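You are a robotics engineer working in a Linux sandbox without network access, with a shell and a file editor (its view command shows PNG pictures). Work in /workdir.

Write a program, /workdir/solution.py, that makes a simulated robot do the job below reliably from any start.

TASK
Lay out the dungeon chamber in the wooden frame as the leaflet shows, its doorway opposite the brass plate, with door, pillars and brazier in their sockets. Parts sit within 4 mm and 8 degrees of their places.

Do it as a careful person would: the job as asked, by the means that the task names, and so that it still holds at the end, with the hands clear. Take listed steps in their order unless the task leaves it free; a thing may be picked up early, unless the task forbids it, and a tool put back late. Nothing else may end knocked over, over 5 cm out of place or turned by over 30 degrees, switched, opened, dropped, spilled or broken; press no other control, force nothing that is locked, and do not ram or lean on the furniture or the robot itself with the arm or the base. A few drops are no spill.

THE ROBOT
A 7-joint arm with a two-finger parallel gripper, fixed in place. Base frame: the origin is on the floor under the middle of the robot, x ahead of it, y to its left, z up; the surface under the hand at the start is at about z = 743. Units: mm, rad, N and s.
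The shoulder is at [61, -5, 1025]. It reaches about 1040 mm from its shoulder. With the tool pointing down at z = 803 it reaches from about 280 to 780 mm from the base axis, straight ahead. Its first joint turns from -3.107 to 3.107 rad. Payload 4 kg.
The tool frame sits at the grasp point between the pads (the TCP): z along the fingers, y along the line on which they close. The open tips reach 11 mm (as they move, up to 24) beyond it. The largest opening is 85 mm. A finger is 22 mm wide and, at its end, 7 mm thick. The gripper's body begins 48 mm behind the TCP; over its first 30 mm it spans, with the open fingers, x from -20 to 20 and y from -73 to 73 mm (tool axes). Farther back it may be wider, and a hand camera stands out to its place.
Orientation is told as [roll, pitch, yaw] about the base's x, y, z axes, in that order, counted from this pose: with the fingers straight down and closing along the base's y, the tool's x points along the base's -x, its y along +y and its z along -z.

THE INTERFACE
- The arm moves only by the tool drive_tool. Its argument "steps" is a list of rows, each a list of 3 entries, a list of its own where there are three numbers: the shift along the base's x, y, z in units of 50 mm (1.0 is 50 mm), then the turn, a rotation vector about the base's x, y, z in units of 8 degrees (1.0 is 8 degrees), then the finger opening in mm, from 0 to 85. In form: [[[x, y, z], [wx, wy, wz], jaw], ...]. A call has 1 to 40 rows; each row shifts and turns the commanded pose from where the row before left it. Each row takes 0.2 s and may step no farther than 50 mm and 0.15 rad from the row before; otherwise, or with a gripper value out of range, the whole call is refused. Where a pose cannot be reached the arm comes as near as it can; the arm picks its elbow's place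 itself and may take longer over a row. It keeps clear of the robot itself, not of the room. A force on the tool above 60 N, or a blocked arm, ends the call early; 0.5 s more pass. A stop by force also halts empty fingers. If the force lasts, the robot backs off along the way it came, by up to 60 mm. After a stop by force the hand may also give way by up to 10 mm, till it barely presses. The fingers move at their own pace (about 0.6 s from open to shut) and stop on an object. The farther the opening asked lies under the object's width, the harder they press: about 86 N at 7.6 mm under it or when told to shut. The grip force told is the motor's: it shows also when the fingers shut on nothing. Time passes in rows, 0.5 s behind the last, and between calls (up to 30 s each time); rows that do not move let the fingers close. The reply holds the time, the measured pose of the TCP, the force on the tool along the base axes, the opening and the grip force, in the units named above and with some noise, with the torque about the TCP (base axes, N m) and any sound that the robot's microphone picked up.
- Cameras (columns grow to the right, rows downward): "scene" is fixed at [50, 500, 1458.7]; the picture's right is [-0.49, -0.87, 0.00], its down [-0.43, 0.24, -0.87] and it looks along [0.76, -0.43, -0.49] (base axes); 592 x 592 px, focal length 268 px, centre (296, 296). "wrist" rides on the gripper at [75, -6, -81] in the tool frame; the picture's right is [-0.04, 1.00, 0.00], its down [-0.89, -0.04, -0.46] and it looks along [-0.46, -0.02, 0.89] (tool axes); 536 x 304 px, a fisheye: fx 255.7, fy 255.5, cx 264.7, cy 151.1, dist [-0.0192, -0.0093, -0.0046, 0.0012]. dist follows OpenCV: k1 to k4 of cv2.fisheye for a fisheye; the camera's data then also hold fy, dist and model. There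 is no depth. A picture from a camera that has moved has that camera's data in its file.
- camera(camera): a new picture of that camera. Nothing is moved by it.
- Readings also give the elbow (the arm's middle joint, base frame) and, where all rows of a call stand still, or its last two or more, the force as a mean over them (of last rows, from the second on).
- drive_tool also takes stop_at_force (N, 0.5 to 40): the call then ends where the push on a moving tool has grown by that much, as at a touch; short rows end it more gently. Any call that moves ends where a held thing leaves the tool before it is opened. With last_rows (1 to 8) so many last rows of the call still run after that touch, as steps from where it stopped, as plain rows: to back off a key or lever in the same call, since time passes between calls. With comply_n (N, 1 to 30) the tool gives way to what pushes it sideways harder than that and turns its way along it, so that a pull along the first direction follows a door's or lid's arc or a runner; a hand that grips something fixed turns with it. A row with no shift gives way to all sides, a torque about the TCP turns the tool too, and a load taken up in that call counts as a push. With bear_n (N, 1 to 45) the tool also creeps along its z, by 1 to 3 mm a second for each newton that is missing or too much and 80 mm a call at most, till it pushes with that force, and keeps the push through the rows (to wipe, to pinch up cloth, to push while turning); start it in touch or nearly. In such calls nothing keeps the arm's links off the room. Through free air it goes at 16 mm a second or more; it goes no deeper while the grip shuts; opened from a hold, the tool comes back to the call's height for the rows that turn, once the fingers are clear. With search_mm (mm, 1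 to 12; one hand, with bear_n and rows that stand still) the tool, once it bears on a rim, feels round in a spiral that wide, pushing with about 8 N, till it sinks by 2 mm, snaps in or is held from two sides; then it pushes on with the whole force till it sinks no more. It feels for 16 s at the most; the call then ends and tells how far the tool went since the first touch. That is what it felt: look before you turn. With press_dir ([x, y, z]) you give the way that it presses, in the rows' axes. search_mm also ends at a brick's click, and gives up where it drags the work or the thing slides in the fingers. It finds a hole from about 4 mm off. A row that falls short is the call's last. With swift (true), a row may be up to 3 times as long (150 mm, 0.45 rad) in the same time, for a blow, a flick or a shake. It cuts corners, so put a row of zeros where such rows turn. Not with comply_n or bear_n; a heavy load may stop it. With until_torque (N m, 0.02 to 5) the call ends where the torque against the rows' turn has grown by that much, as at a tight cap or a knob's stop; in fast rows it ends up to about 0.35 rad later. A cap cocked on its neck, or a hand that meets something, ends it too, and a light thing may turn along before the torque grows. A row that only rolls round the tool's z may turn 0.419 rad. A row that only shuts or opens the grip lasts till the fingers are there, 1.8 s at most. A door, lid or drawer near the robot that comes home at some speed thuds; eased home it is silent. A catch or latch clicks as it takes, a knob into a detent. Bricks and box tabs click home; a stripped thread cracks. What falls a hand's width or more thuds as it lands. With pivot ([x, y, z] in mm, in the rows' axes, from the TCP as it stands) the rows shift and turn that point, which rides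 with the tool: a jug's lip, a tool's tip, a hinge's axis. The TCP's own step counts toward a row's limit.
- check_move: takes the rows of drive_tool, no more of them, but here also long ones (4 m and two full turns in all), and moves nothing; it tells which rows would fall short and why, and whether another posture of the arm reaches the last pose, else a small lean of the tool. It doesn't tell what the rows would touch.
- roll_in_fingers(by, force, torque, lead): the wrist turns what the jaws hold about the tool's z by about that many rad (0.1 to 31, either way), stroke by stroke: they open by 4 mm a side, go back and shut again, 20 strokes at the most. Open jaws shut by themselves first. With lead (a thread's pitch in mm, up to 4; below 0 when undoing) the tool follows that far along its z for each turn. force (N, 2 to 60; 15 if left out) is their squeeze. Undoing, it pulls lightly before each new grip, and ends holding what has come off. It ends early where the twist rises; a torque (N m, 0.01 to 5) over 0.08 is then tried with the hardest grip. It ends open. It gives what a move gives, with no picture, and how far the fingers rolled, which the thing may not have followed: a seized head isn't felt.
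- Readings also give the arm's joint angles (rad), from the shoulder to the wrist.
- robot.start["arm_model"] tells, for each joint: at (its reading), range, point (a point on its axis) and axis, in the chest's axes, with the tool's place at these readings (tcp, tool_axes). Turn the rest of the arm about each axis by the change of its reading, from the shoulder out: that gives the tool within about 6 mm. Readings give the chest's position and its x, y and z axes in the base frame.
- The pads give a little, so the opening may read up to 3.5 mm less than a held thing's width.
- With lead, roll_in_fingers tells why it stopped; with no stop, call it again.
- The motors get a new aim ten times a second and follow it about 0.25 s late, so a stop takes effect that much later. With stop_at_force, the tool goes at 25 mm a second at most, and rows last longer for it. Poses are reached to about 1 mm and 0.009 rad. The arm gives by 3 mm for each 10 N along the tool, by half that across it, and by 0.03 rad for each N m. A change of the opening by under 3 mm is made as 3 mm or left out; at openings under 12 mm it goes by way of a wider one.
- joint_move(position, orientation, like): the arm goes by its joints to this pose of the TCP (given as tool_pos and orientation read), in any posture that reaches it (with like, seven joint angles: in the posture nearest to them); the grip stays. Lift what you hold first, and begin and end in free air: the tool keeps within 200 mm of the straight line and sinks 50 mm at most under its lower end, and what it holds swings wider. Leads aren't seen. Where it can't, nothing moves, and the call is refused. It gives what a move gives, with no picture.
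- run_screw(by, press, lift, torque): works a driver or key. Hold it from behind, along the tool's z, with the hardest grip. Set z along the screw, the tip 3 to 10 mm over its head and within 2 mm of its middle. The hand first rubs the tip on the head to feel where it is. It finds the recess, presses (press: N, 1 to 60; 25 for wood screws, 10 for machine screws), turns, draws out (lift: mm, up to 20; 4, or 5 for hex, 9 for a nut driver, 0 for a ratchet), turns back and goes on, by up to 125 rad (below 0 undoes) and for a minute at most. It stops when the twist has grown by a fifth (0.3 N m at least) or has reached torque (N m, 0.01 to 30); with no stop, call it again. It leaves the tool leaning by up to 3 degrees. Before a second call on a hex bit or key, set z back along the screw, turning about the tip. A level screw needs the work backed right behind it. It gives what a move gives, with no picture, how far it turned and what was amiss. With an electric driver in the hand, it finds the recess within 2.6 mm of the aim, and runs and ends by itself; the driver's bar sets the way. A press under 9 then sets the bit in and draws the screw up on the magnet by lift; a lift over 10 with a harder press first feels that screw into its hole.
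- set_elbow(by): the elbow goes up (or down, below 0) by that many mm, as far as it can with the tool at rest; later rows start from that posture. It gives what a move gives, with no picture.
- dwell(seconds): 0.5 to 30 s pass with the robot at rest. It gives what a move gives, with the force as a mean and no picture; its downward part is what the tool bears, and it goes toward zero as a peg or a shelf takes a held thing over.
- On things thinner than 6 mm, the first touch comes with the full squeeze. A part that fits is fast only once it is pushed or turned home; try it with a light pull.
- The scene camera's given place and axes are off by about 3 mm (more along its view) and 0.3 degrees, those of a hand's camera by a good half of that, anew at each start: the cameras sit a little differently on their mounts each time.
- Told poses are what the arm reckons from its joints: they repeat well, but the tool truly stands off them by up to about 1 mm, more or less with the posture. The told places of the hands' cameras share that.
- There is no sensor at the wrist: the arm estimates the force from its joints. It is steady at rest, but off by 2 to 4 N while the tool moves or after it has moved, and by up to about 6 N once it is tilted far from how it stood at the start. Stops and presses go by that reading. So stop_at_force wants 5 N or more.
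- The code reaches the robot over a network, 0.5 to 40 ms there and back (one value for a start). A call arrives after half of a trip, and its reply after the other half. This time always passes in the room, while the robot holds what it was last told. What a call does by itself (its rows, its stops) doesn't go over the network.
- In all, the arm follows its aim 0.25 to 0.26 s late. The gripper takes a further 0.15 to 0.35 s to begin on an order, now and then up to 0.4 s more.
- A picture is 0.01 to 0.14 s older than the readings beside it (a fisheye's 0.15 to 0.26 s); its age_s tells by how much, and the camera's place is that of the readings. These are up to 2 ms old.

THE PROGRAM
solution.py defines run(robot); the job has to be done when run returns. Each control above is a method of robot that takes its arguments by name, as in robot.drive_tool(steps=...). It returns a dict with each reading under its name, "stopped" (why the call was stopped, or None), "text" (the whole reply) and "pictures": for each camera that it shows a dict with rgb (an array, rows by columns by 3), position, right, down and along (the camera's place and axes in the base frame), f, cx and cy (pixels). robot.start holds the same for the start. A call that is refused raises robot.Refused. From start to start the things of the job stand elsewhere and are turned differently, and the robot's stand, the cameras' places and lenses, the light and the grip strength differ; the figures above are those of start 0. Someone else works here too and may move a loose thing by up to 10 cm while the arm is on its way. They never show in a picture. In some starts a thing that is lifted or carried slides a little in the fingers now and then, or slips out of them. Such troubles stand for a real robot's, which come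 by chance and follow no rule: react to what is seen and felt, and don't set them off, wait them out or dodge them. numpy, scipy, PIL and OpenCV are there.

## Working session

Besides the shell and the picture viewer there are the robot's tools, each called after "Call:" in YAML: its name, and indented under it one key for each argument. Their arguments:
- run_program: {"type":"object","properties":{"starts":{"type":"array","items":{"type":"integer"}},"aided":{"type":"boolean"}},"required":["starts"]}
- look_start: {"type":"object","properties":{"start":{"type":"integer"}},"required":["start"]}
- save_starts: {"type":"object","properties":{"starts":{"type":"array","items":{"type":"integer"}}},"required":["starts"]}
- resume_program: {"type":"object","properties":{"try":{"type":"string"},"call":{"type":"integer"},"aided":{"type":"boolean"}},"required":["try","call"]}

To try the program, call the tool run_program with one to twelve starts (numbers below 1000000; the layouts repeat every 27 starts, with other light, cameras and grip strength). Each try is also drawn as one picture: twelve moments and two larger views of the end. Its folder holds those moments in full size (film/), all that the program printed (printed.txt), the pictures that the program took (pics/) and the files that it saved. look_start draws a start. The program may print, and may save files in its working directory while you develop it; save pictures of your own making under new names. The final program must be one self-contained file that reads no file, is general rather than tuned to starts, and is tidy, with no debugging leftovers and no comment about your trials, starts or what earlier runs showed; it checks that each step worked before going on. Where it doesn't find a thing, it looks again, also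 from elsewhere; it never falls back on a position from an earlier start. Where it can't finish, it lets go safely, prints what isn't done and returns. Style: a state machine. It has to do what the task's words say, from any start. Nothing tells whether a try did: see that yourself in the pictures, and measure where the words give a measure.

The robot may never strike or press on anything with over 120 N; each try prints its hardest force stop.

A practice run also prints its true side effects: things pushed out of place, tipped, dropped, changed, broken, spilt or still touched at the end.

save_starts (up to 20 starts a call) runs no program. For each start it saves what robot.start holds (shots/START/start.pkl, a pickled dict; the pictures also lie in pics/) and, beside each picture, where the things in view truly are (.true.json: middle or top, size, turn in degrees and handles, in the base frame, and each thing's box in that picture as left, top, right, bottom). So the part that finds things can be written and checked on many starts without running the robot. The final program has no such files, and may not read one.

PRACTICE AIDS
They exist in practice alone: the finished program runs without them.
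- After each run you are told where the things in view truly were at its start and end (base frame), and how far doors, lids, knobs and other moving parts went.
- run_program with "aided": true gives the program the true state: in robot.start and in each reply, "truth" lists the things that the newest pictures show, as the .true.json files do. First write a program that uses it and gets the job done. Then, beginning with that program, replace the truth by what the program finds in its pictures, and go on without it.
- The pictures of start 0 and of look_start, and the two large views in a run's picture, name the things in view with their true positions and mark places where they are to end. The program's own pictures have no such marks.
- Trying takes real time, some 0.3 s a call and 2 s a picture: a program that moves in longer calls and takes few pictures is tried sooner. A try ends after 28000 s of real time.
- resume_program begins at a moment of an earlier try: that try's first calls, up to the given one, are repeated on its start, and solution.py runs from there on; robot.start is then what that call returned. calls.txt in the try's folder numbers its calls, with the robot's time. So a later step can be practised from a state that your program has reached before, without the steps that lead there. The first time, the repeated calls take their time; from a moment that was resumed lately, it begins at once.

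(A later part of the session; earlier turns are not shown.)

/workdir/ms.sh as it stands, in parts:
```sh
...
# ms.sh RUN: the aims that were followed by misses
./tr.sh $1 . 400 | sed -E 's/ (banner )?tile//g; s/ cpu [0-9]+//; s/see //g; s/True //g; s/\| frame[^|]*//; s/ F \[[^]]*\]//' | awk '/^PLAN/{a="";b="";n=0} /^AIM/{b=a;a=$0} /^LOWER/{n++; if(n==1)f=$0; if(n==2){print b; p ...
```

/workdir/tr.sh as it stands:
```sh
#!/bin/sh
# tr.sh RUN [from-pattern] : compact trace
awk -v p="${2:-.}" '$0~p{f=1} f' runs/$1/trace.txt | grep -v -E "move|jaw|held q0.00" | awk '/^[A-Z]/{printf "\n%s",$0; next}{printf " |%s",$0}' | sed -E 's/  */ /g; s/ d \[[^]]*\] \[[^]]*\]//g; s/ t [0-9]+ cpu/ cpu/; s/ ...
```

Call:
run_program:
  starts: [39,40,41,49,66,69,70,71,72,73,75,77]
  aided: true

```text
start 39: the program ran to its end; ended at 459 s after 244 calls; force stops 0; side effects: none; picture: runs/047_start39/film.png
truly, at the start (base frame, mm): terrain frame middle [639.0, 209.0, 743.0], turned -101.0 degrees; red banner tile middle [470.0, 308.0, 756.0], turned 38.0 degrees; blue banner tile middle [588.0, -62.0, 756.0], turned -75.0 degrees; doorway tile middle [672.0, 493.0, 756.0], turned 5.0 degrees; dais tile middle [475.0, 491.0, 746.0], turned 43.0 degrees; well tile middle [495.0, 21.0, 756.0], turned 2.0 degrees; stair tile middle [739.0, 18.0, 756.0], turned 133.0 degrees; arched door middle [558.0, 418.0, 762.0], turned 97.0 degrees; stone pillar middle [857.0, -39.0, 761.0], turned -93.0 degrees; stone pillar middle [573.0, 523.0, 761.0], turned -62.0 degrees; brazier middle [712.0, -47.0, 756.0], turned -65.0 degrees
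truly, at the end (base frame, mm): terrain frame middle [639.0, 209.0, 743.0], turned -101.0 degrees; red banner tile middle [678.0, 278.0, 768.0], turned -101.0 degrees; blue banner tile middle [650.0, 131.0, 768.0], turned -101.0 degrees; doorway tile middle [688.0, 199.0, 768.0], turned -101.0 degrees; dais tile middle [640.0, 209.0, 758.0], turned 79.0 degrees; well tile middle [600.0, 267.0, 768.0], turned -101.0 degrees; stair tile middle [582.0, 170.0, 768.0], turned -101.0 degrees; arched door middle [702.0, 197.0, 778.0], turned 79.0 degrees; stone pillar middle [664.0, 268.0, 777.0], turned -11.0 degrees; stone pillar middle [640.0, 146.0, 777.0], turned -11.0 degrees; brazier middle [640.0, 209.0, 788.0], turned -102.0 degrees; leaflet middle [918.0, 325.0, 858.0], turned -78.0 degrees
The chamber is laid out.
{'approach': 11} cpu 84

start 40: the program ran to its end; ended at 639 s after 300 calls; force stops 0; side effects: none; picture: runs/047_start40/film.png
truly, at the start (base frame, mm): terrain frame middle [661.0, -42.0, 758.0], turned -85.0 degrees; red banner tile middle [590.0, 216.0, 771.0], turned 159.0 degrees; blue banner tile middle [509.0, -176.0, 771.0], turned 91.0 degrees; doorway tile middle [713.0, -238.0, 771.0], turned -96.0 degrees; dais tile middle [673.0, 280.0, 762.0], turned -31.0 degrees; well tile middle [794.0, 153.0, 771.0], turned -7.0 degrees; stair tile middle [526.0, -326.0, 771.0], turned 180.0 degrees; arched door middle [755.0, 318.0, 778.0], turned -83.0 degrees; stone pillar middle [691.0, -314.0, 777.0], turned -114.0 degrees; stone pillar middle [525.0, -420.0, 777.0], turned -66.0 degrees; brazier middle [650.0, 212.0, 771.0], turned -106.0 degrees
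truly, at the end (base frame, mm): terrain frame middle [661.0, -42.0, 758.0], turned -85.0 degrees; red banner tile middle [680.0, 34.0, 783.0], turned -85.0 degrees; blue banner tile middle [692.0, -114.0, 783.0], turned -85.0 degrees; doorway tile middle [711.0, -38.0, 783.0], turned -85.0 degrees; dais tile middle [662.0, -43.0, 774.0], turned -85.0 degrees; well tile middle [609.0, 4.0, 783.0], turned -86.0 degrees; stair tile middle [617.0, -96.0, 783.0], turned -85.0 degrees; arched door middle [725.0, -37.0, 793.0], turned 95.0 degrees; stone pillar middle [679.0, -102.0, 792.0], turned -175.0 degrees; stone pillar middle [669.0, 21.0, 792.0], turned -85.0 degrees; brazier middle [662.0, -43.0, 804.0], turned -85.0 degrees; leaflet middle [920.0, -201.0, 885.0], turned -97.0 degrees
The chamber is laid out.
{'approach': 13, 'blocked': 1, 'search': 2, 'search_table': 1, 'miss': 1} cpu 190

start 41: the program ran to its end; ended at 529 s after 287 calls; force stops 0; side effects: none; picture: runs/047_start41/film.png
truly, at the start (base frame, mm): terrain frame middle [590.0, 1.0, 746.0], turned -98.0 degrees; red banner tile middle [778.0, 66.0, 760.0], turned -96.0 degrees; blue banner tile middle [725.0, -193.0, 760.0], turned -11.0 degrees; doorway tile middle [535.0, -290.0, 760.0], turned 169.0 degrees; dais tile middle [599.0, 334.0, 750.0], turned 9.0 degrees; well tile middle [553.0, 200.0, 760.0], turned -93.0 degrees; stair tile middle [551.0, -198.0, 760.0], turned -25.0 degrees; arched door middle [674.0, -373.0, 766.0], turned -12.0 degrees; stone pillar middle [704.0, 327.0, 765.0], turned -100.0 degrees; stone pillar middle [757.0, -348.0, 765.0], turned -91.0 degrees; brazier middle [704.0, 204.0, 760.0], turned -137.0 degrees
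truly, at the end (base frame, mm): terrain frame middle [590.0, 1.0, 746.0], turned -98.0 degrees; red banner tile middle [627.0, 74.0, 772.0], turned -98.0 degrees; blue banner tile middle [605.0, -79.0, 772.0], turned -98.0 degrees; doorway tile middle [641.0, -6.0, 772.0], turned -98.0 degrees; dais tile middle [591.0, 1.0, 762.0], turned 82.0 degrees; well tile middle [546.0, 60.0, 772.0], turned -98.0 degrees; stair tile middle [532.0, -42.0, 772.0], turned -98.0 degrees; arched door middle [656.0, -8.0, 783.0], turned 82.0 degrees; stone pillar middle [613.0, 63.0, 782.0], turned 82.0 degrees; stone pillar middle [594.0, -65.0, 782.0], turned -8.0 degrees; brazier middle [591.0, 2.0, 793.0], turned 172.0 degrees; leaflet middle [985.0, 10.0, 880.0], turned -94.0 degrees
The chamber is laid out.
{'approach': 13, 'miss': 7, 'put_aside': 1, 'inspect': 2} cpu 111

start 49: the program ran to its end; ended at 752 s after 200 calls; force stops 0; side effects: none; picture: runs/047_start49/film.png
truly, at the start (base frame, mm): terrain frame middle [665.0, -6.0, 752.0], turned -105.0 degrees; red banner tile middle [506.0, -170.0, 766.0], turned 117.0 degrees; blue banner tile middle [580.0, -299.0, 766.0], turned -107.0 degrees; doorway tile middle [629.0, 246.0, 766.0], turned -114.0 degrees; dais tile middle [608.0, 376.0, 756.0], turned -25.0 degrees; well tile middle [784.0, 206.0, 766.0], turned 174.0 degrees; stair tile middle [695.0, -228.0, 766.0], turned -128.0 degrees; arched door middle [795.0, 275.0, 773.0], turned -99.0 degrees; stone pillar middle [662.0, -363.0, 772.0], turned -126.0 degrees; stone pillar middle [459.0, -355.0, 772.0], turned -108.0 degrees; brazier middle [692.0, 226.0, 766.0], turned -105.0 degrees
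truly, at the end (base frame, mm): terrain frame middle [731.0, 4.0, 752.0], turned -105.0 degrees; red banner tile middle [778.0, 73.0, 779.0], turned -105.0 degrees; blue banner tile middle [735.0, -80.0, 779.0], turned -105.0 degrees; doorway tile middle [629.0, 246.0, 766.0], turned -114.0 degrees; dais tile middle [608.0, 376.0, 756.0], turned -25.0 degrees; well tile middle [784.0, 206.0, 766.0], turned 174.0 degrees; stair tile middle [695.0, -228.0, 766.0], turned -128.0 degrees; arched door middle [795.0, 275.0, 773.0], turned -99.0 degrees; stone pillar middle [662.0, -363.0, 772.0], turned -126.0 degrees; stone pillar middle [459.0, -355.0, 772.0], turned -108.0 degrees; brazier middle [692.0, 226.0, 766.0], turned -105.0 degrees; leaflet middle [990.0, 57.0, 877.0], turned -89.0 degrees
Not done: doorway tile, dais tile, well tile, stair tile, door, left pillar, right pillar, brazier
{'approach': 2, 'search_frame': 1, 'make_room': 21, 'search': 20} cpu 440

start 66: the program ran to its end; ended at 462 s after 244 calls; force stops 0; side effects: none; picture: runs/047_start66/film.png
truly, at the start (base frame, mm): terrain frame middle [639.0, 209.0, 743.0], turned -101.0 degrees; red banner tile middle [470.0, 308.0, 756.0], turned 38.0 degrees; blue banner tile middle [588.0, -62.0, 756.0], turned -75.0 degrees; doorway tile middle [672.0, 493.0, 756.0], turned 5.0 degrees; dais tile middle [475.0, 491.0, 746.0], turned 43.0 degrees; well tile middle [495.0, 21.0, 756.0], turned 2.0 degrees; stair tile middle [739.0, 18.0, 756.0], turned 133.0 degrees; arched door middle [558.0, 418.0, 762.0], turned 97.0 degrees; stone pillar middle [857.0, -39.0, 761.0], turned -93.0 degrees; stone pillar middle [573.0, 523.0, 761.0], turned -62.0 degrees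; brazier middle [712.0, -47.0, 756.0], turned -65.0 degrees
truly, at the end (base frame, mm): terrain frame middle [639.0, 209.0, 743.0], turned -101.0 degrees; red banner tile middle [678.0, 278.0, 768.0], turned -101.0 degrees; blue banner tile middle [650.0, 131.0, 768.0], turned -101.0 degrees; doorway tile middle [688.0, 199.0, 768.0], turned -101.0 degrees; dais tile middle [640.0, 208.0, 758.0], turned 79.0 degrees; well tile middle [599.0, 267.0, 768.0], turned -101.0 degrees; stair tile middle [582.0, 170.0, 768.0], turned -101.0 degrees; arched door middle [702.0, 197.0, 778.0], turned 79.0 degrees; stone pillar middle [640.0, 145.0, 777.0], turned -11.0 degrees; stone pillar middle [664.0, 268.0, 777.0], turned -11.0 degrees; brazier middle [640.0, 208.0, 788.0], turned -102.0 degrees; leaflet middle [918.0, 325.0, 858.0], turned -78.0 degrees
The chamber is laid out.
{'approach': 11} cpu 85

start 69: the program ran to its end; ended at 506 s after 259 calls; force stops 0; side effects: none; picture: runs/047_start69/film.png
truly, at the start (base frame, mm): terrain frame middle [631.0, 76.0, 758.0], turned -85.0 degrees; red banner tile middle [645.0, 254.0, 772.0], turned -84.0 degrees; blue banner tile middle [742.0, -120.0, 772.0], turned -4.0 degrees; doorway tile middle [532.0, -192.0, 772.0], turned -178.0 degrees; dais tile middle [469.0, 451.0, 762.0], turned 30.0 degrees; well tile middle [534.0, -94.0, 772.0], turned -31.0 degrees; stair tile middle [513.0, 280.0, 772.0], turned -89.0 degrees; arched door middle [628.0, -242.0, 779.0], turned 162.0 degrees; stone pillar middle [587.0, 327.0, 778.0], turned -135.0 degrees; stone pillar middle [787.0, 405.0, 778.0], turned -119.0 degrees; brazier middle [651.0, -203.0, 772.0], turned -103.0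 degrees
truly, at the end (base frame, mm): terrain frame middle [631.0, 76.0, 758.0], turned -85.0 degrees; red banner tile middle [651.0, 157.0, 784.0], turned -85.0 degrees; blue banner tile middle [665.0, 0.0, 784.0], turned -85.0 degrees; doorway tile middle [684.0, 80.0, 784.0], turned -85.0 degrees; dais tile middle [632.0, 76.0, 774.0], turned 95.0 degrees; well tile middle [574.0, 124.0, 784.0], turned -85.0 degrees; stair tile middle [584.0, 20.0, 784.0], turned -85.0 degrees; arched door middle [698.0, 81.0, 795.0], turned -85.0 degrees; stone pillar middle [639.0, 142.0, 794.0], turned -85.0 degrees; stone pillar middle [651.0, 12.0, 794.0], turned 95.0 degrees; brazier middle [632.0, 76.0, 806.0], turned -85.0 degrees; leaflet middle [913.0, -11.0, 891.0], turned -94.0 degrees
The chamber is laid out.
{'straighten': 2, 'approach': 11, 'miss': 4} cpu 126

start 70: the program ran to its end; ended at 573 s after 276 calls; force stops 0; side effects: none; picture: runs/047_start70/film.png
truly, at the start (base frame, mm): terrain frame middle [585.0, -54.0, 740.0], turned -100.0 degrees; red banner tile middle [761.0, 13.0, 753.0], turned -114.0 degrees; blue banner tile middle [446.0, -318.0, 753.0], turned -129.0 degrees; doorway tile middle [684.0, -215.0, 753.0], turned -139.0 degrees; dais tile middle [613.0, 283.0, 743.0], turned -5.0 degrees; well tile middle [559.0, -220.0, 753.0], turned -17.0 degrees; stair tile middle [562.0, 179.0, 753.0], turned -122.0 degrees; arched door middle [753.0, 135.0, 759.0], turned -92.0 degrees; stone pillar middle [681.0, -374.0, 758.0], turned -125.0 degrees; stone pillar middle [625.0, -355.0, 758.0], turned -117.0 degrees; brazier middle [884.0, 245.0, 753.0], turned -89.0 degrees
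truly, at the end (base frame, mm): terrain frame middle [585.0, -54.0, 740.0], turned -100.0 degrees; red banner tile middle [622.0, 14.0, 764.0], turned -100.0 degrees; blue banner tile middle [597.0, -130.0, 764.0], turned -100.0 degrees; doorway tile middle [633.0, -63.0, 764.0], turned -100.0 degrees; dais tile middle [586.0, -54.0, 755.0], turned 80.0 degrees; well tile middle [545.0, 2.0, 764.0], turned -100.0 degrees; stair tile middle [529.0, -94.0, 764.0], turned -100.0 degrees; arched door middle [646.0, -65.0, 774.0], turned -100.0 degrees; stone pillar middle [587.0, -116.0, 773.0], turned 171.0 degrees; stone pillar middle [608.0, 4.0, 773.0], turned -10.0 degrees; brazier middle [586.0, -54.0, 785.0], turned -100.0 degrees; leaflet middle [978.0, -155.0, 854.0], turned -104.0 degrees
The chamber is laid out.
{'straighten': 2, 'approach': 13, 'blocked': 1, 'search': 2, 'lost': 1, 'inspect': 2} cpu 156

start 71: the program ran to its end; ended at 456 s after 245 calls; force stops 0; side effects: none; picture: runs/047_start71/film.png
truly, at the start (base frame, mm): terrain frame middle [615.0, 250.0, 759.0], turned -74.0 degrees; red banner tile middle [704.0, 503.0, 773.0], turned -42.0 degrees; blue banner tile middle [525.0, -4.0, 773.0], turned -92.0 degrees; doorway tile middle [816.0, 149.0, 773.0], turned -69.0 degrees; dais tile middle [400.0, 506.0, 763.0], turned -16.0 degrees; well tile middle [624.0, 73.0, 773.0], turned 25.0 degrees; stair tile middle [436.0, 363.0, 773.0], turned -93.0 degrees; arched door middle [744.0, -4.0, 779.0], turned 40.0 degrees; stone pillar middle [679.0, -8.0, 778.0], turned -28.0 degrees; stone pillar middle [579.0, 596.0, 778.0], turned -60.0 degrees; brazier middle [611.0, 436.0, 773.0], turned -124.0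 degrees
truly, at the end (base frame, mm): terrain frame middle [615.0, 250.0, 759.0], turned -74.0 degrees; red banner tile middle [620.0, 332.0, 785.0], turned -74.0 degrees; blue banner tile middle [662.0, 183.0, 785.0], turned -74.0 degrees; doorway tile middle [665.0, 264.0, 785.0], turned -74.0 degrees; dais tile middle [616.0, 250.0, 775.0], turned 107.0 degrees; well tile middle [552.0, 286.0, 785.0], turned -74.0 degrees; stair tile middle [581.0, 188.0, 785.0], turned -74.0 degrees; arched door middle [679.0, 268.0, 796.0], turned 106.0 degrees; stone pillar middle [611.0, 316.0, 795.0], turned 106.0 degrees; stone pillar middle [647.0, 192.0, 795.0], turned 16.0 degrees; brazier middle [616.0, 249.0, 806.0], turned -163.0 degrees; leaflet middle [979.0, 258.0, 891.0], turned -78.0 degrees
The chamber is laid out.
{'approach': 11} cpu 81

start 72: the program ran to its end; ended at 505 s after 258 calls; force stops 0; side effects: none; picture: runs/047_start72/film.png
truly, at the start (base frame, mm): terrain frame middle [681.0, 78.0, 743.0], turned -93.0 degrees; red banner tile middle [622.0, -193.0, 755.0], turned -9.0 degrees; blue banner tile middle [483.0, -160.0, 755.0], turned -118.0 degrees; doorway tile middle [801.0, 298.0, 755.0], turned -155.0 degrees; dais tile middle [531.0, 339.0, 746.0], turned 20.0 degrees; well tile middle [509.0, 219.0, 755.0], turned 84.0 degrees; stair tile middle [475.0, -63.0, 755.0], turned 147.0 degrees; arched door middle [718.0, 404.0, 761.0], turned -98.0 degrees; stone pillar middle [746.0, -230.0, 760.0], turned -82.0 degrees; stone pillar middle [717.0, -318.0, 760.0], turned -55.0 degrees; brazier middle [676.0, 370.0, 755.0], turned -137.0 degrees
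truly, at the end (base frame, mm): terrain frame middle [681.0, 78.0, 743.0], turned -93.0 degrees; red banner tile middle [708.0, 146.0, 766.0], turned -93.0 degrees; blue banner tile middle [701.0, 7.0, 766.0], turned -93.0 degrees; doorway tile middle [728.0, 76.0, 766.0], turned -93.0 degrees; dais tile middle [682.0, 78.0, 757.0], turned 87.0 degrees; well tile middle [637.0, 127.0, 766.0], turned -93.0 degrees; stair tile middle [633.0, 35.0, 766.0], turned -93.0 degrees; arched door middle [740.0, 76.0, 775.0], turned 87.0 degrees; stone pillar middle [690.0, 19.0, 774.0], turned -3.0 degrees; stone pillar middle [696.0, 136.0, 774.0], turned 87.0 degrees; brazier middle [682.0, 77.0, 785.0], turned 176.0 degrees; leaflet middle [964.0, 11.0, 871.0], turned -84.0 degrees
The chamber is laid out.
{'approach': 11, 'put_aside': 1, 'inspect': 2, 'miss': 1} cpu 117

start 73: the program ran to its end; ended at 600 s after 302 calls; force stops 0; side effects: none; picture: runs/047_start73/film.png
truly, at the start (base frame, mm): terrain frame middle [551.0, 102.0, 744.0], turned -87.0 degrees; red banner tile middle [476.0, 334.0, 758.0], turned -9.0 degrees; blue banner tile middle [671.0, 363.0, 758.0], turned -88.0 degrees; doorway tile middle [526.0, -100.0, 758.0], turned 6.0 degrees; dais tile middle [503.0, 499.0, 748.0], turned -39.0 degrees; well tile middle [727.0, -49.0, 758.0], turned -60.0 degrees; stair tile middle [602.0, -181.0, 758.0], turned -141.0 degrees; arched door middle [554.0, -266.0, 765.0], turned 74.0 degrees; stone pillar middle [579.0, 266.0, 764.0], turned -81.0 degrees; stone pillar middle [734.0, 461.0, 764.0], turned -97.0 degrees; brazier middle [704.0, -226.0, 758.0], turned -122.0 degrees
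truly, at the end (base frame, mm): terrain frame middle [551.0, 102.0, 744.0], turned -87.0 degrees; red banner tile middle [574.0, 182.0, 770.0], turned -87.0 degrees; blue banner tile middle [582.0, 25.0, 770.0], turned -87.0 degrees; doorway tile middle [604.0, 105.0, 770.0], turned -87.0 degrees; dais tile middle [552.0, 102.0, 761.0], turned 93.0 degrees; well tile middle [497.0, 152.0, 770.0], turned -87.0 degrees; stair tile middle [503.0, 49.0, 770.0], turned -87.0 degrees; arched door middle [619.0, 106.0, 781.0], turned -87.0 degrees; stone pillar middle [562.0, 168.0, 780.0], turned 3.0 degrees; stone pillar middle [568.0, 38.0, 780.0], turned 3.0 degrees; brazier middle [553.0, 102.0, 792.0], turned -87.0 degrees; leaflet middle [908.0, 85.0, 872.0], turned -93.0 degrees
The chamber is laid out.
{'approach': 14, 'lost': 3, 'search': 3, 'inspect': 4} cpu 116

start 75: the program ran to its end; ended at 610 s after 300 calls; force stops 0; side effects: none; picture: runs/047_start75/film.png
truly, at the start (base frame, mm): terrain frame middle [704.0, -32.0, 744.0], turned -107.0 degrees; red banner tile middle [869.0, 136.0, 758.0], turned -105.0 degrees; blue banner tile middle [481.0, -314.0, 758.0], turned -116.0 degrees; doorway tile middle [638.0, -248.0, 758.0], turned -139.0 degrees; dais tile middle [611.0, 334.0, 748.0], turned -46.0 degrees; well tile middle [506.0, -220.0, 758.0], turned -12.0 degrees; stair tile middle [574.0, 175.0, 758.0], turned -84.0 degrees; arched door middle [588.0, -414.0, 764.0], turned 5.0 degrees; stone pillar middle [578.0, -331.0, 763.0], turned -134.0 degrees; stone pillar middle [831.0, 207.0, 763.0], turned -98.0 degrees; brazier middle [708.0, 165.0, 758.0], turned -131.0 degrees
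truly, at the end (base frame, mm): terrain frame middle [706.0, -32.0, 744.0], turned -106.0 degrees; red banner tile middle [752.0, 35.0, 770.0], turned -106.0 degrees; blue banner tile middle [710.0, -114.0, 770.0], turned -106.0 degrees; doorway tile middle [756.0, -46.0, 770.0], turned -106.0 degrees; dais tile middle [707.0, -33.0, 760.0], turned 74.0 degrees; well tile middle [671.0, 32.0, 770.0], turned -106.0 degrees; stair tile middle [642.0, -67.0, 770.0], turned -106.0 degrees; arched door middle [770.0, -51.0, 781.0], turned 74.0 degrees; stone pillar middle [737.0, 26.0, 780.0], turned -17.0 degrees; stone pillar middle [701.0, -98.0, 780.0], turned -16.0 degrees; brazier middle [707.0, -33.0, 791.0], turned 164.0 degrees; leaflet middle [906.0, -196.0, 871.0], turned -102.0 degrees
The chamber is laid out.
{'approach': 12, 'search': 1, 'miss': 7} cpu 166

start 77: the program ran to its end; ended at 473 s after 261 calls; force stops 0; side effects: none; picture: runs/047_start77/film.png
truly, at the start (base frame, mm): terrain frame middle [554.0, 240.0, 747.0], turned -109.0 degrees; red banner tile middle [658.0, 474.0, 759.0], turned -87.0 degrees; blue banner tile middle [496.0, 0.0, 759.0], turned -63.0 degrees; doorway tile middle [827.0, 51.0, 759.0], turned -93.0 degrees; dais tile middle [499.0, 575.0, 750.0], turned 40.0 degrees; well tile middle [449.0, 408.0, 759.0], turned 59.0 degrees; stair tile middle [631.0, 10.0, 759.0], turned -168.0 degrees; arched door middle [711.0, -17.0, 765.0], turned 63.0 degrees; stone pillar middle [542.0, 418.0, 764.0], turned -61.0 degrees; stone pillar middle [601.0, -186.0, 764.0], turned -75.0 degrees; brazier middle [590.0, 417.0, 759.0], turned -67.0 degrees
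truly, at the end (base frame, mm): terrain frame middle [555.0, 240.0, 747.0], turned -109.0 degrees; red banner tile middle [600.0, 299.0, 770.0], turned -109.0 degrees; blue banner tile middle [554.0, 166.0, 770.0], turned -109.0 degrees; doorway tile middle [599.0, 224.0, 770.0], turned -109.0 degrees; dais tile middle [554.0, 241.0, 761.0], turned 71.0 degrees; well tile middle [526.0, 301.0, 770.0], turned -109.0 degrees; stair tile middle [495.0, 213.0, 770.0], turned -109.0 degrees; arched door middle [611.0, 220.0, 780.0], turned 71.0 degrees; stone pillar middle [585.0, 292.0, 779.0], turned -20.0 degrees; stone pillar middle [547.0, 180.0, 779.0], turned -19.0 degrees; brazier middle [554.0, 242.0, 790.0], turned -19.0 degrees; leaflet middle [951.0, 271.0, 876.0], turned -76.0 degrees
The chamber is laid out.
{'approach': 12, 'lost': 1, 'search': 1, 'inspect': 2} cpu 93
```

```bash
cd /workdir && sed -n 1,12p src/b_shapes.py; sed -n 83,124p src/b_shapes.py; ./tr.sh 047_start49 . 200 | grep -E "^(SEARCH_FRAME|PLAN|PRESS)" | head -7; for s in 41 75 69 72; do echo "== $s"; ./tr.sh 047_start$s . 260 | awk '/^PRESS/{split($0,a,"offset"); if (a[2] ~ /misses/) print prev} /^(PUT|SEARCH|BLOCK)/{print prev; print} {prev=$0}' | sed -E 's/ F \[.*//; s/ cpu [0-9]+//' | cut -c1-170; done
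```

```text
# ---------------------------------------------------------------- the kit
# Sizes are those of a kit with 25 mm flagstones; the kit at hand is measured against them.
# Each part has the axes that it has in the finished chamber: the brass plate lies toward -y.

LONG, SHORT = 49.7, 24.7
BEVEL = 1.3
SLAB, PAVING, WALL_TOP = 8.0, 9.0, 45.0
FRAME_BOARD, RIM = 12.0, 7.2
SOCKET_FLOOR, DAIS_SOCKET_FLOOR = 4.0, 21.0

def terrain_frame():
    """Its origin lies in the middle of the mat."""
    foot = 2 - FRAME_BOARD
    section = [(0.8, foot), (0.8, RIM - 1.8), (2.6, RIM), (16, RIM), (16.4, foot)]
    solids = [block(100.8, 75.8, foot, 0, "mat"), box(-38, 38, -89.6, -78.9, RIM - 1, RIM + 0.3, "brass")]
    for m in (1, -1):
        solids += [Solid([(m * (100 + d), e * (75 + d), z) for d, z in section for e in (1, -1)], "wood"),
                   Solid([(e * (100 + d), m * (75 + d), z) for d, z in section for e in (1, -1)], "wood")]
    return Shape(solids, piece=10)


def leaflet():
    def sheet(x0, x1, y0, y1, front, material):
        return Solid(stand(box(x0, x1, y0, y1, -2, front).points), material)
    stand = Pose(turn([0.96, 0, 0]), [0, 0, 132])
    print_areas = [(-202, 103, 122, 140), (-192, -122, 36, 74), (18, 82, -134, -92), (110, 203, -156, -88)]
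    return Shape([sheet(-210, 210, -160, 160, 1, "paper")] + [sheet(*a, 1.3, "ink") for a in print_areas], piece=20)


def tip_reach(opening):
    """How far the finger tips stand beyond the TCP."""
    return np.sqrt(57 ** 2 - (opening / 2 - 5) ** 2) - 32.5


@functools.lru_cache(maxsize=None)
def fingers(opening):
    face, tip = opening / 2, tip_reach(opening)
    links = [(face, tip - 39), (face + 8, tip - 35), (face + 29, tip - 41), (face + 34, tip - 48), (66, -75), (5, -85)]
    solids = []
    for m in (1, -1):
        solids += [box(-11, 11, m * face, m * (face + 7), tip - 38, tip, "iron"),
                   box(-8, 8, m * (face + 7), m * (face + 14), tip - 40, tip - 7, "iron"),
                   Solid([(x, m * y, z) for y, z in links for x in (-18, 18)], "iron")]
    return Shape(solids)


HAND_BACK = Shape([box(-20, 20, -35, 35, -80, -48, "iron"), lathe([(42, -78), (48, -160), (48, -330)], "iron"),
                   box(45, 115, -45, 45, -135, -66, "iron")], piece=10)
LEAFLET_STAND = Shape([Solid([(x, y, z) for x in (-230, 230) for y, z in ((-93, 0), (93, 264), (93, 0))], "paper")],
                      piece=20)
SHAPES = {"leaflet": leaflet(), "frame": terrain_frame(), "red": banner_tile(1, "red"), "blue": banner_tile(-1, "blue"),
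          "doorway": doorway_tile(), "dais": dais_tile(), "well": well_tile(), "stair": stair_tile(),
PLAN [red banner tile] call 31 cpu 54 | cost 0.0 width 10.3 hold [-20. 5.3 39.3] stopover None q [-0.4 0.7 0. 1.7 0. 0.7 -2.3] tilt 0
SEARCH_FRAME [red banner tile] call 39 cpu 56 | held q0.77/0.78 err [ 0.6 -0.3 -0.1] yaw 0.1 tilt 0/0 | held q0.72/0.73 err [-0.2 -1.2 0.2] yaw -0.2 tilt 1/0 | held q0.73/0.73 err [ 0.2 -0.9 0.5] yaw 
PRESS [red banner tile] call 51 cpu 58 | offset [ 2.5 -0.7 2.1] F [1.4 0.9 5. ]
PLAN [blue banner tile] call 58 cpu 58 | cost 0.0 width 10.3 hold [20. 5.3 39.3] stopover None q [-0.6 1. 0. 1.2 0. 1. 0.2] tilt 0
PRESS [blue banner tile] call 71 cpu 60 | offset [-3. -1.7 0.5] F [-1. 1. 3.9]
PLAN [doorway tile] call 78 cpu 60 | cost 0.0 width 10.3 hold [20. 5.3 39.3] stopover None q [ 0.4 1. 0. 1.2 -0. 1. -0.8] tilt 0
PLAN [doorway tile] call 85 cpu 76 | cost 0.0 width 10.3 hold [20. 5.3 39.3] stopover None q [ 0.4 1. 0. 1.2 -0. 1. -0.8] tilt 0
== 41
LOWER [left pillar] call 181 | offset [-0. 0.8 5.3]
LOWER [left pillar] call 185 | offset [-0.2 -0.4 5. ]
LOWER [left pillar] call 189 | offset [ 1.1 -0. 5.3]
LOWER [left pillar] call 193 | offset [-1.7 0.8 5. ]
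LOWER [left pillar] call 197 | offset [-1.4 -0.4 5.1]
LOWER [left pillar] call 201 | offset [ 0. -1.3 5.3]
LOWER [left pillar] call 205 | offset [1. 2.6 6.1]
PRESS [left pillar] call 207 | offset [ 1.1 2. 18.3]
PUT_ASIDE [left pillar] call 209
== 75
CHECK [doorway tile] call 107 | see frame True q0.68 err [-1.1 -0.9 -1. ] yaw 0.4 tilt 0/0 | see doorway tile True q0.62 err [-0.1 -1.1 -1.6] yaw -0.5 tilt 0/0
SEARCH [doorway tile] call 108 | see doorway tile True q0.50 err [-0.3 -1.2 0.1] yaw -0.4 tilt 0/0
LOWER [stair tile] call 185 | offset [-0.6 -0.5 7.4]
LOWER [stair tile] call 189 | offset [-0.4 -0.7 7.4]
LOWER [stair tile] call 193 | offset [ 0.9 -0.2 7.3]
LOWER [stair tile] call 197 | offset [-0.2 0.5 8.1]
LOWER [stair tile] call 201 | offset [0.4 1.5 7.8]
LOWER [stair tile] call 205 | offset [-2.4 0.7 6.4]
LOWER [stair tile] call 209 | offset [ 1.7 -0.5 -1. ]
LOWER [left pillar] call 245 | offset [0.1 0.3 3.3]
LOWER [left pillar] call 249 | offset [ 0.6 -0. -0.4]
== 69
LOWER [door] call 160 | offset [-0. 0.3 4.3]
LOWER [door] call 164 | offset [ 0.2 -1. 5.9]
LOWER [door] call 168 | offset [ 0.7 -0.2 9.5]
LOWER [door] call 172 | offset [-0.5 -0.7 9.3]
== 72
AIM [door] call 156 | see frame True q0.63 err [-0.4 -0.2 -0.4] yaw -0.5 tilt 0/0 | see doorway tile True q0.68 err [-0.2 -0.6 -0.5] yaw -0.0 tilt 0/0
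PUT_ASIDE [door] call 159
LOWER [door] call 186 | offset [0. 0.2 4.8]
LOWER [door] call 190 | offset [ 1.4 -0.5 0.1]
```

```bash
cd /workdir && sh -c '
f(){ awk -v a="$2" -v b="$3" "\$0~a{f=1} \$0~b{f=0} f" runs/047_start$1/trace.txt | grep -v "^LOWER\|^PRESS\|move 6.0 True" | sed -E "s/  */ /g; s/ misses.*//; s/ t [0-9]+ cpu.*//" | cut -c1-140; echo; }
f 41 "TAKE .left pillar. call 17" "call 185"; f 69 "TAKE .door" "NEXT_STEP" | grep -v "move 6"; f 72 "TAKE .door. call 1[45]" "call 170"; f 75 "TAKE .stair" "call 189"; f 75 "PRESS .well" "NEXT"'
```

```text
TAKE [left pillar] call 173
 see left pillar True q0.73 d [-0.2 0.5 0.1] [-0.1 -0. 0.9] err [-0.2 -0.6 -0.5] yaw -0.2 tilt 0/0
 jaw 11.1 -> 18.2 42.1
CARRY [left pillar] call 176
AIM [left pillar] call 178
 held q0.56/0.61 d [ 0.5 0. -0.8] [0. 5.5 0.1] err [0.7 2.4 0.1] yaw 0.6 tilt 6/0
 see frame True q0.61 d [ 0. -0.7 -0.5] [ 0. -0. 0.2] err [-0.9 -0.1 0.2] yaw -0.3 tilt 0/0
 see red banner tile True q0.66 d [ 0.1 0.1 -0. ] [-0. 0.1 -0. ] err [-0.7 -0.3 -0.3] yaw -0.3 tilt 0/0
AIM [left pillar] call 180
 held q0.61/0.64 d [-0.2 -0.1 -0.2] [-0.3 -1.3 0.1] err [ 0.2 1.3 -0.1] yaw 0.5 tilt 1/6
 see frame True q0.64 d [-0.4 0.6 -0.2] [-0.1 -0. -0.1] err [-0.3 -0.6 0.4] yaw -0.2 tilt 0/0
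 see red banner tile True q0.63 d [ 0.2 -0.1 -0.1] [-0. 0.1 0.1] err [-0.4 -0.5 -0.1] yaw -0.3 tilt 0/0
 move 6.0 False stopped off [ 1. -0.2 25.3] F [1. 0.5 0.7]
 offset [-0. 0.8 5.3] F [1. 0.5 0.7]
 offset [-0.1 0.3 17.1] F [ 0.3 -0.4 -0.5]

TAKE [doorway tile] call 73
 see doorway tile True q0.73 d [-0.6 0.8 -0. ] [ 0. 0. -0.2] err [ 0.2 -0.3 -0.1] yaw 0.5 tilt 0/0
 jaw 3.2 -> 10.3 11.9
CARRY [doorway tile] call 76
AIM [doorway tile] call 78
 held q0.56/0.77 d [0.2 0.4 0.8] [-0.2 -0.2 -0.3] err [ 0.1 0.8 -0.2] yaw 0.1 tilt 0/0
 see frame True q0.59 d [-0.2 -0.2 0.7] [-0. -0.2 0.1] err [-0.6 -0.3 -0.2] yaw 0.0 tilt 0/0
AIM [doorway tile] call 80
 held q0.49/0.70 d [-0.3 -0. 0. ] [-0.1 -0.1 0.1] err [ 0.4 0.5 -0.4] yaw -0.0 tilt 0/0
 see frame True q0.63 d [ 0.3 -0.1 -0.3] [-0.1 0. -0.1] err [-0.7 -0. 0. ] yaw 0.1 tilt 0/0
 offset [-0.3 -1.8 -0.2] F [-2. 1.4 1.5]
 offset [-0.3 -1. -0.4] F [-1.9 1.6 4.1]
CLOSE_UP [doorway tile] call 85
 move 10.0 False stopped off [ 0.9 0.4 11.9] F [-2.2 2.3 2.6]
 offset [-0.4 -0.5 -0.2] F [-2.2 2.3 2.6]
LET_GO [doorway tile] call 87
CHECK [doorway tile] call 89
 see frame True q0.61 d [ 0.1 0. -0.4] [0.1 0. 0.2] err [-0.7 0.1 0.4] yaw -0.1 tilt 0/0
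 see doorway tile True q0.71 d [-0.8 -0.9 -0. ] [ 0.1 -0.3 0.3] err [-0.2 0.3 -0. ] yaw -0.2 tilt 0/0
TAKE [door] call 151
 see door True q0.63 d [-0.1 0.1 -0. ] [-0. 0. -0.1] err [ 0.2 0.2 -0.6] yaw 0.9 tilt 0/0
 jaw 3.1 -> 10.6 16.6
CARRY [door] call 155
AIM [door] call 157
 held q0.00/0.00 d [-0. 0. 0.] [0. 0. 0.] err [-0.2 0.8 0.2] yaw -0.3 tilt 0/0
 see frame True q0.56 d [ 0.6 0.2 -0.8] [ 0.2 -0.2 0.1] err [0. 0.9 1.6] yaw -0.2 tilt 0/0
 see doorway tile True q0.73 d [0. 1. 0.] [ 0. 0. -0.3] err [0.6 1.1 1.1] yaw -0.0 tilt 0/0
AIM [door] call 159
 held q0.00/0.00 d [-0. 0. 0.] [0. 0. 0.] err [-0.3 0.1 0.1] yaw 0.1 tilt 0/0
 see frame True q0.61 d [-1.1 0.2 1.1] [ 0. -0.1 -0. ] err [ 0.4 -0.1 0.5] yaw -0.2 tilt 0/0
 see doorway tile True q0.71 d [ 0.2 0.1 -0.1] [ 0. 0. -0.2] err [1. 0.4 0.1] yaw 0.2 tilt 0/0
 offset [-0. 0.3 4.3] F [-2.7 0.6 1.8]
 offset [-0. 0.8 16.7] F [-2.1 1.3 -2.9]
 offset [ 0.2 -1. 5.9] F [-0.4 1.1 2.1]
 offset [ 0.6 -0.8 18. ] F [-1.3 1.1 -1.5]
 offset [ 0.7 -0.2 9.5] F [-2.9 0.2 2.5]
 offset [ 1. 0.1 19. ] F [-2.3 1.3 -0.5]
 offset [-0.5 -0.7 9.3] F [-2.7 0.2 1.9]
 offset [-0.5 -0.3 6. ] F [-3.6 2.2 5. ]
LET_GO [door] call 176
CHECK [door] call 178
 see frame True q0.58 d [ 0.2 -1.1 0.2] [-0.3 -0. 0.1] err [-0.8 -0.1 0.3] yaw -0.2 tilt 0/0
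 see door True q0.75 d [-0.3 -0.9 -0.3] [ 1. -0.5 0.2] err [-0.3 0.9 0.4] yaw 0.0 tilt 1/0

TAKE [door] call 151
 see door True q0.72 d [-2.1 -0.8 -0.9] [-0.3 0. 0.9] err [ 1.3 4.5 -0.6] yaw -1.1 tilt 0/0
 jaw 2.0 -> 9.7 35.2
CARRY [door] call 154
AIM [door] call 156
 held q0.00/0.00 d [-0. 0. 0.] [0. 0. 0.] err [0.7 4.8 0.4] yaw 0.2 tilt 0/0
 see frame True q0.63 d [ 0.5 -0.7 0.4] [-0.2 0.3 -0.2] err [-0.4 -0.2 -0.4] yaw -0.5 tilt 0/0
 see doorway tile True q0.68 d [-0.2 0.4 -0.1] [ 0.2 -0. -0.5] err [-0.2 -0.6 -0.5] yaw -0.0 tilt 0/0
 move 6.0 False stopped off [ 0.4 -0.1 19.9] F [ 1.7 -1.8 1.8]
 move 6.0 False stopped off [ 0.7 -0. 19.9] F [ 2.8 -1.3 0.7]
PUT_ASIDE [door] call 159
CARRY [door] call 160
AIM [door] call 161
 held q0.00/0.00 d [-0. 0. 0.] [0. 0. 0.] err [ 0.3 4.2 -0.5] yaw 0.1 tilt 0/0
AIM [door] call 163
 held q0.00/0.00 d [-0. 0. 0.] [0. 0. 0.] err [0.8 4.9 0.1] yaw 0.1 tilt 0/0
 move 6.0 False stopped off [ 0.1 -0.2 20.4] F [0.3 0.2 1.2]
 offset [0. 0. 0.4] F [0.3 0.2 1.2]
LET_GO [door] call 166
CHECK [door] call 168
 see door True q0.54 d [-0.5 0.1 -0.2] [ 0.1 -0. -0.2] err [ 0. 4. -0.7] yaw 0.2 tilt 0/0
NEXT_STEP [door] call 169
PLAN [door] call 169
 cost 8.6 width 9.0 hold [-0.9 0. 46.3] stopover [ 619.9 -121.4 733.4] q [-0.4 1. 0. 1.2 -0.4 1.1 2.1] tilt 0
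INSPECT [door] call 169
 see frame True q0.59 d [ 0.3 -0.7 0.3] [ 0.1 0. -0. ] err [ 0.1 -0.7 -0.7] yaw -0.4 tilt 0/0
 see red banner tile True q0.67 d [-0.2 0.1 0. ] [0.1 0. 0.2] err [ 0.7 0. -0.7] yaw -0.5 tilt 0/0
 see blue banner tile True q0.67 d [ 0.5 -0.7 0. ] [ 0. -0.1 -0.1] err [-0.4 -1.4 -0.5] yaw -0.3 tilt 0/0
 see doorway tile True q0.62 d [ 0.1 0.1 -0. ] [ 0.2 -0.1 0.6] err [ 0.1 -1.1 -0.7] yaw -0.6 tilt 0/0
 see dais tile True q0.64 d [-0.5 -0.7 0. ] [ 0.1 0. -0.2] err [-0.2 0. -0.6] yaw -0.4 tilt 0/0
 see well tile True q0.72 d [-0.3 0.2 -0. ] [ 0.1 0.1 -0.3] err [-0.1 -0.1 -0.8] yaw -0.4 tilt 0/0
 see stair tile True q0.72 d [ 0.2 -0.3 0. ] [-0.3 0.3 -0.2] err [-0.3 -0.9 -0.7] yaw -0.3 tilt 0/0
NEXT_STEP [door] call 176
PLAN [door] call 176
 cost 0.0 width 9.0 hold [-0. 0. 46.7] stopover None q [-0.2 0.9 0. 1.4 0. 0.9 -1.4] tilt 0
APPROACH [door] call 176
 see door True q0.70 d [ 2. -0.7 -0. ] [-0. -0. -0.4] err [ 0.6 2. -0.7] yaw 0.6 tilt 0/0
TAKE [door] call 178
 see door True q0.79 d [ 0.4 0.4 -0.1] [0. 0. 0.1] err [ 0.2 1.7 -0.6] yaw 0.5 tilt 0/0
 jaw 2.0 -> 9.7 40.8
CARRY [door] call 181
AIM [door] call 183
 held q0.00/0.00 d [0. 0. 0.] [0. 0. 0.] err [-0. -1.7 -0.5] yaw 0.2 tilt 0/0
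 see frame True q0.68 d [-0.3 -0.5 0.2] [ 0.1 0.1 -0. ] err [-0.4 -0.9 -0.8] yaw -0.4 tilt 0/0
 see doorway tile True q0.77 d [ 0.1 -0.1 -0. ] [ 0. 0. -0.3] err [-0.5 -1.3 -0.9] yaw -0.3 tilt 0/0
AIM [door] call 185
 held q0.00/0.00 d [0. 0. 0.] [0. 0. 0.] err [-0.9 -2.8 -0.2] yaw -0.3 tilt 0/0
 see frame True q0.70 d [ 0.5 -0.1 -0.3] [0. 0. 0.1] err [-0.4 -0.5 -0.6] yaw -0.5 tilt 0/0
 see doorway tile True q0.71 d [ 0.4 0.1 -0.1] [ 0. -0. -0.2] err [-0.4 -0.5 -0.7] yaw -0.2 tilt 0/0
 move 6.0 False stopped off [ 0.3 0. 24.8] F [ 1.7 -0.6 -0.1]
 offset [0. 0.2 4.8] F [ 1.7 -0.6 -0.1]
 offset [-0.1 -0.2 13.8] F [ 1.8 -0.5 -2.3]
 move 6.0 False stopped off [ 0.1 -0.9 20.1] F [ 2.4 -1.3 0.8]
 offset [ 1.4 -0.5 0.1] F [ 2.4 -1.3 0.8]
 offset [ 1.4 -0.2 0.2] F [-0.3 -3.2 5.7]
LET_GO [door] call 194
CHECK [door] call 196
 see frame True q0.67 d [-0.2 -0.1 0.7] [-0. -0. 0.1] err [-0.5 -0.7 -1.3] yaw -0.5 tilt 0/0
 see door True q0.82 d [ 2.5 -0.9 -0.3] [0.9 2.9 0.6] err [-0.2 -1.4 0.3] yaw -0.8 tilt 3/0
NEXT_STEP [door] call 197
PLAN [left pillar] call 197
 cost 2.9 width 16.4 hold [ 0. 0.9 54.7] stopover None q [-0.4 1.2 0. 0.7 0.1 1.2 -0.5] tilt 0
APPROACH [left pillar] call 197
 see left pillar True q0.58 d [ 0.5 -0.8 0.1] [-0.2 0. 1.3] err [-0.4 0.1 -0.7] yaw -0.5 tilt 0/0
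TAKE [left pillar] call 200
 see left pillar True q0.61 d [-0.4 -1.2 -0.2] [ 0.1 0. -1.2] err [ 0.4 1.2 -0.6] yaw 0.7 tilt 0/0
 jaw 9.4 -> 16.4 34.4
CARRY [left pillar] call 203
AIM [left pillar] call 205
 held q0.58/0.64 d [-2.5 -0. 5.5] [ 0.4 1.9 -0.1] err [-0. -1.5 -2.3] yaw 0.4 tilt 2/1
 see frame True q0.68 d [ 0.4 -0.4 -0.8] [ 0.1 0.1 -0. ] err [-0.8 -0.3 -0.5] yaw -0.5 tilt 0/0
 see red banner tile True q0.72 d [ 0. 0.2 -0. ] [ 0. 0. -0.1] err [ 0.2 0.2 -0.4] yaw -0.5 tilt 0/0
AIM [left pillar] call 207
 held q0.68/0.68 d [ 0.3 0.1 -0.5] [-0.1 -0. -0.1] err [ 0.2 -1.6 -2.2] yaw 0.5 tilt 1/1
 see frame True q0.62 d [-0.3 0.2 -0.4] [-0.2 -0.1 -0.1] err [-0.7 -0.7 -0.1] yaw -0.5 tilt 0/0
 see red banner tile True q0.66 d [ 0. -0. -0.1] [-0. 0. -0.] err [ 0.1 -0. 0. ] yaw -0.4 tilt 0/0
 move 6.0 False stopped off [ 0.7 -0.2 20.8] F [ 2.3 -1. 0.1]
 offset [0.2 0.6 0.8] F [ 2.3 -1. 0.1]
 offset [ 0.5 0.5 -2.4] F [ 1.2 -1.7 5.3]
LET_GO [left pillar] call 212
CHECK [left pillar] call 214
 see frame True q0.64 d [ 0.1 -0.1 0.5] [ 0.1 -0. 0.1] err [-0.8 -0.6 -0.5] yaw -0.5 tilt 0/0
 see left pillar True q0.77 d [ 1.6 -0.4 -0.1] [-0.3 0.2 0.1] err [-0. 0. 0.9] yaw -0.5 tilt 0/0
NEXT_STEP [left pillar] call 215
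PLAN [right pillar] call 215
 cost 2.9 width 16.4 hold [-0.9 0. 54.7] stopover None q [-0.4 1.2 0. 0.7 -0.1 1.2 0.5] tilt 0
APPROACH [right pillar] call 215
 see right pillar True q0.60 d [ 1.1 -0.6 0.2] [-0.2 0. 1.4] err [-0.1 0.4 -0.5] yaw 0.1 tilt 0/0
TAKE [right pillar] call 217
 see right pillar True q0.67 d [-0.4 0.3 -0.1] [-0. 0. -0.] err [-0.4 0. -0.5] yaw 0.1 tilt 0/0
 jaw 9.4 -> 16.4 37.0
CARRY [right pillar] call 220
AIM [right pillar] call 222
 held q0.70/0.70 d [0. 0. 0.2] [-0.2 0.5 0.1] err [-0.6 -0.5 -0.5] yaw -0.2 tilt 1/1
 see frame True q0.67 d [-0.5 0.4 1. ] [ 0.1 0.1 -0. ] err [-0.4 -0.9 -1.6] yaw -0.5 tilt 0/0
 see blue banner tile True q0.74 d [ 0.1 0.2 -0. ] [ 0. 0. -0.] err [-0.7 -1.6 -1.6] yaw -0.3 tilt 0/0
AIM [right pillar] call 224
 held q0.70/0.71 d [-0.5 0. -0.2] [-0. 0.2 -0. ] err [-0.3 -0.5 0.1] yaw -0.3 tilt 0/0
 see frame True q0.73 d [ 0.4 0. -0.6] [-0.2 -0. -0.1] err [-0.4 -0.6 -1. ] yaw -0.4 tilt 0/0
 see blue banner tile True q0.73 d [ 0.1 0.1 -0. ] [ 0. -0. -0.1] err [-0.6 -1.2 -0.9] yaw -0.1 tilt 0/0
 move 6.0 False stopped off [ 0.4 0.3 20.4] F [0.8 0.4 0.2]
 offset [-0.5 0.2 0.4] F [0.8 0.4 0.2]
 offset [-0.4 0.4 0.4] F [-0.6 0.3 4.5]
LET_GO [right pillar] call 229
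CHECK [right pillar] call 231
 see frame True q0.71 d [ 0.5 0.1 -0. ] [0. 0. 0.] err [-0.3 -0.1 -0.9] yaw -0.4 tilt 0/0
 see right pillar True q0.77 d [ 1.5 -0.1 -1.3] [-0.2 0.4 0.2] err [-0.2 0.5 1.3] yaw -0.3 tilt 0/0
NEXT_STEP [right pillar] call 232
PLAN [brazier] call 232
 cost 2.9 width 21.2 hold [-1.1 0. 33.4] stopover None q [ 0.5 1.2 0. 0.8 -0. 1.1 0.2] tilt 0
APPROACH [brazier] call 232
 see brazier True q0.62 d [-1.4 -0.4 -0.2] [ 0.1 -0. -1.1] err [-0.8 -0.6 -0.8] yaw 0.8 tilt 0/0
TAKE [brazier] call 235
 see brazier True q0.76 d [-0.1 -0.3 0. ] [-0. 0. 0.2] err [-1.1 -0.4 -0.9] yaw 0.5 tilt 0/0
 jaw 14.2 -> 20.8 42.1
CARRY [brazier] call 238
AIM [brazier] call 240
 held q0.78/0.78 d [ 0.1 -0.2 -0.2] [ 0. -0.5 0.3] err [-1.3 0.4 -1.1] yaw 0.6 tilt 0/0
 see frame True q0.65 d [ 0.9 1.5 -0. ] [-0. 0. 0.1] err [ 0.6 -1.6 -0.7] yaw -0.5 tilt 0/0
 see dais tile True q0.78 d [ 0. -0. 0.1] [-0. -0. -0.] err [ 1.2 -0.8 -0.8] yaw -0.5 tilt 0/0
AIM [brazier] call 242
 held q0.78/0.79 d [-0.7 -0.1 0.1] [-0. -0.1 -0.6] err [-1.6 0. -1.6] yaw 1.3 tilt 0/0
 see frame True q0.66 d [-1.3 -1.3 -0. ] [-0.1 -0. -0.1] err [-0.7 -0.2 -0.9] yaw -0.5 tilt 0/0
 see dais tile True q0.75 d [-0.2 -0. 0. ] [-0. -0. 0.1] err [-0.2 0.5 -1. ] yaw -0.5 tilt 0/0
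 move 6.0 False stopped off [-0.4 -0.1 22.2] F [ 1.4 -0.7 -0.1]
 offset [ 0.1 -0.4 2.2] F [ 1.4 -0.7 -0.1]
 offset [ 0.2 0.1 -1. ] F [-0.6 0. 4.2]
LET_GO [brazier] call 247
CHECK [brazier] call 249
 see frame True q0.65 d [ 0.2 0.1 -0.3] [ 0.1 -0.1 0. ] err [-0.6 -0.3 -0.6] yaw -0.5 tilt 0/0
 see brazier True q0.73 d [-0.2 -0.2 -0.4] [ 0.2 -1.4 0.1] err [-0.8 0.4 -0.4] yaw 0.4 tilt 1/0
NEXT_STEP [brazier] call 250
INSPECT [None] call 250
 see frame True q0.59 d [-0.7 0.1 0. ] [ 0. -0.1 -0.1] err [-0.1 -0.8 -0.6] yaw -0.5 tilt 0/0
 see red banner tile True q0.63 d [-0.1 -0.1 0.1] [-0. -0. 0.2] err [ 0.7 -0.3 -0.7] yaw -0.6 tilt 0/0
 see blue banner tile True q0.63 d [ 0.2 -0.1 0.1] [-0.1 0. 0.2] err [-0.5 -1.3 -0.4] yaw -0.4 tilt 0/0
 see doorway tile True q0.70 d [ 0. -0.1 0.1] [-0.1 -0. 0.2] err [-0.2 -0.9 -0.7] yaw -0.4 tilt 0/0
 see dais tile True q0.61 d [-0.4 0.3 -0.1] [-0.1 0. -0.4] err [-0.1 -1.3 -0.6] yaw -0.1 tilt 0/0
 see well tile True q0.66 d [-0. 0.1 0. ] [-0.1 0. -0. ] err [-0.2 -0.3 -0.8] yaw -0.4 tilt 0/0
 see stair tile True q0.68 d [-0.2 0.2 -0. ] [-0.1 0. -0.3] err [-0.3 -1. -0.6] yaw -0.1 tilt 0/0
 see door True q0.72 d [-0.1 0.4 0.1] [ 0. 0.2 -0.6] err [ 0.5 -1.4 0.1] yaw -0.4 tilt 0/0
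 see left pillar True q0.55 d [-0.5 -0.4 0.1] [-0. 0.8 -0.1] err [ 0.7 -1.1 -0.1] yaw -0.6 tilt 0/0
 see right pillar True q0.53 d [-0. -0.6 -0. ] [-0. 0.6 -0.2] err [-0.4 -0.6 0.2] yaw -0.4 tilt 0/0
 see brazier True q0.48 d [ 0.4 -0.2 -0.1] [ 0.7 0.6 -0.3] err [-0.4 -0. -0.3] yaw 1.2 tilt 0/0
FINISH [None] call 257

TAKE [stair tile] call 177
 see stair tile True q0.86 d [-0.3 0.5 -0.7] [-0. -0.1 -0.1] err [ 0.1 -1.2 -1.1] yaw -0.3 tilt 0/0
 jaw 25.7 -> 32.7 46.2
CARRY [stair tile] call 180
AIM [stair tile] call 182
 held q0.47/0.83 d [ 0.5 -0.1 0.8] [-0.2 -0.6 -0.2] err [-0.2 -0.8 -2. ] yaw -0.5 tilt 1/0
 see frame True q0.59 d [-1. 0.4 0.2] [-0.2 0.2 0.1] err [-0.7 -2. -0.1] yaw 0.4 tilt 0/0
AIM [stair tile] call 184
 held q0.47/0.81 d [-0.3 -0.1 -0.3] [ 0.3 -0.3 0.5] err [-0.7 -1.8 -2. ] yaw -0.3 tilt 0/1
 see frame True q0.58 d [ 0.9 0.1 -0.3] [ 0.5 -0.1 -0.3] err [-0.3 -1.1 0.2] yaw 0.7 tilt 1/0
 move 6.0 False stopped off [-0.5 0.6 27.3] F [-1.7 -0.6 -0.2]
 offset [-0.6 -0.5 7.4] F [-1.7 -0.6 -0.2]
 offset [ 0.5 -0.2 19.4] F [-0.1 -0.7 -0.3]

 offset [ 2.9 0.3 -0.4] F [ 1.7 -2.2 3.2]
CLOSE_UP [well tile] call 169
 move 10.0 False stopped off [ 0.1 -0.2 11.3] F [-0.8 -1.8 1.1]
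 offset [ 0.8 -0.1 -0. ] F [-0.8 -1.8 1.1]
LET_GO [well tile] call 171
CHECK [well tile] call 173
 see frame True q0.63 d [0.2 0.3 0.2] [-0.1 -0.1 0.1] err [-0.8 -0.9 0.1] yaw 0.4 tilt 0/0
 see well tile True q0.77 d [-0.4 -0.2 0.2] [-0.1 0.3 0.3] err [-0.7 -0.8 -0.8] yaw 0.2 tilt 0/0
```

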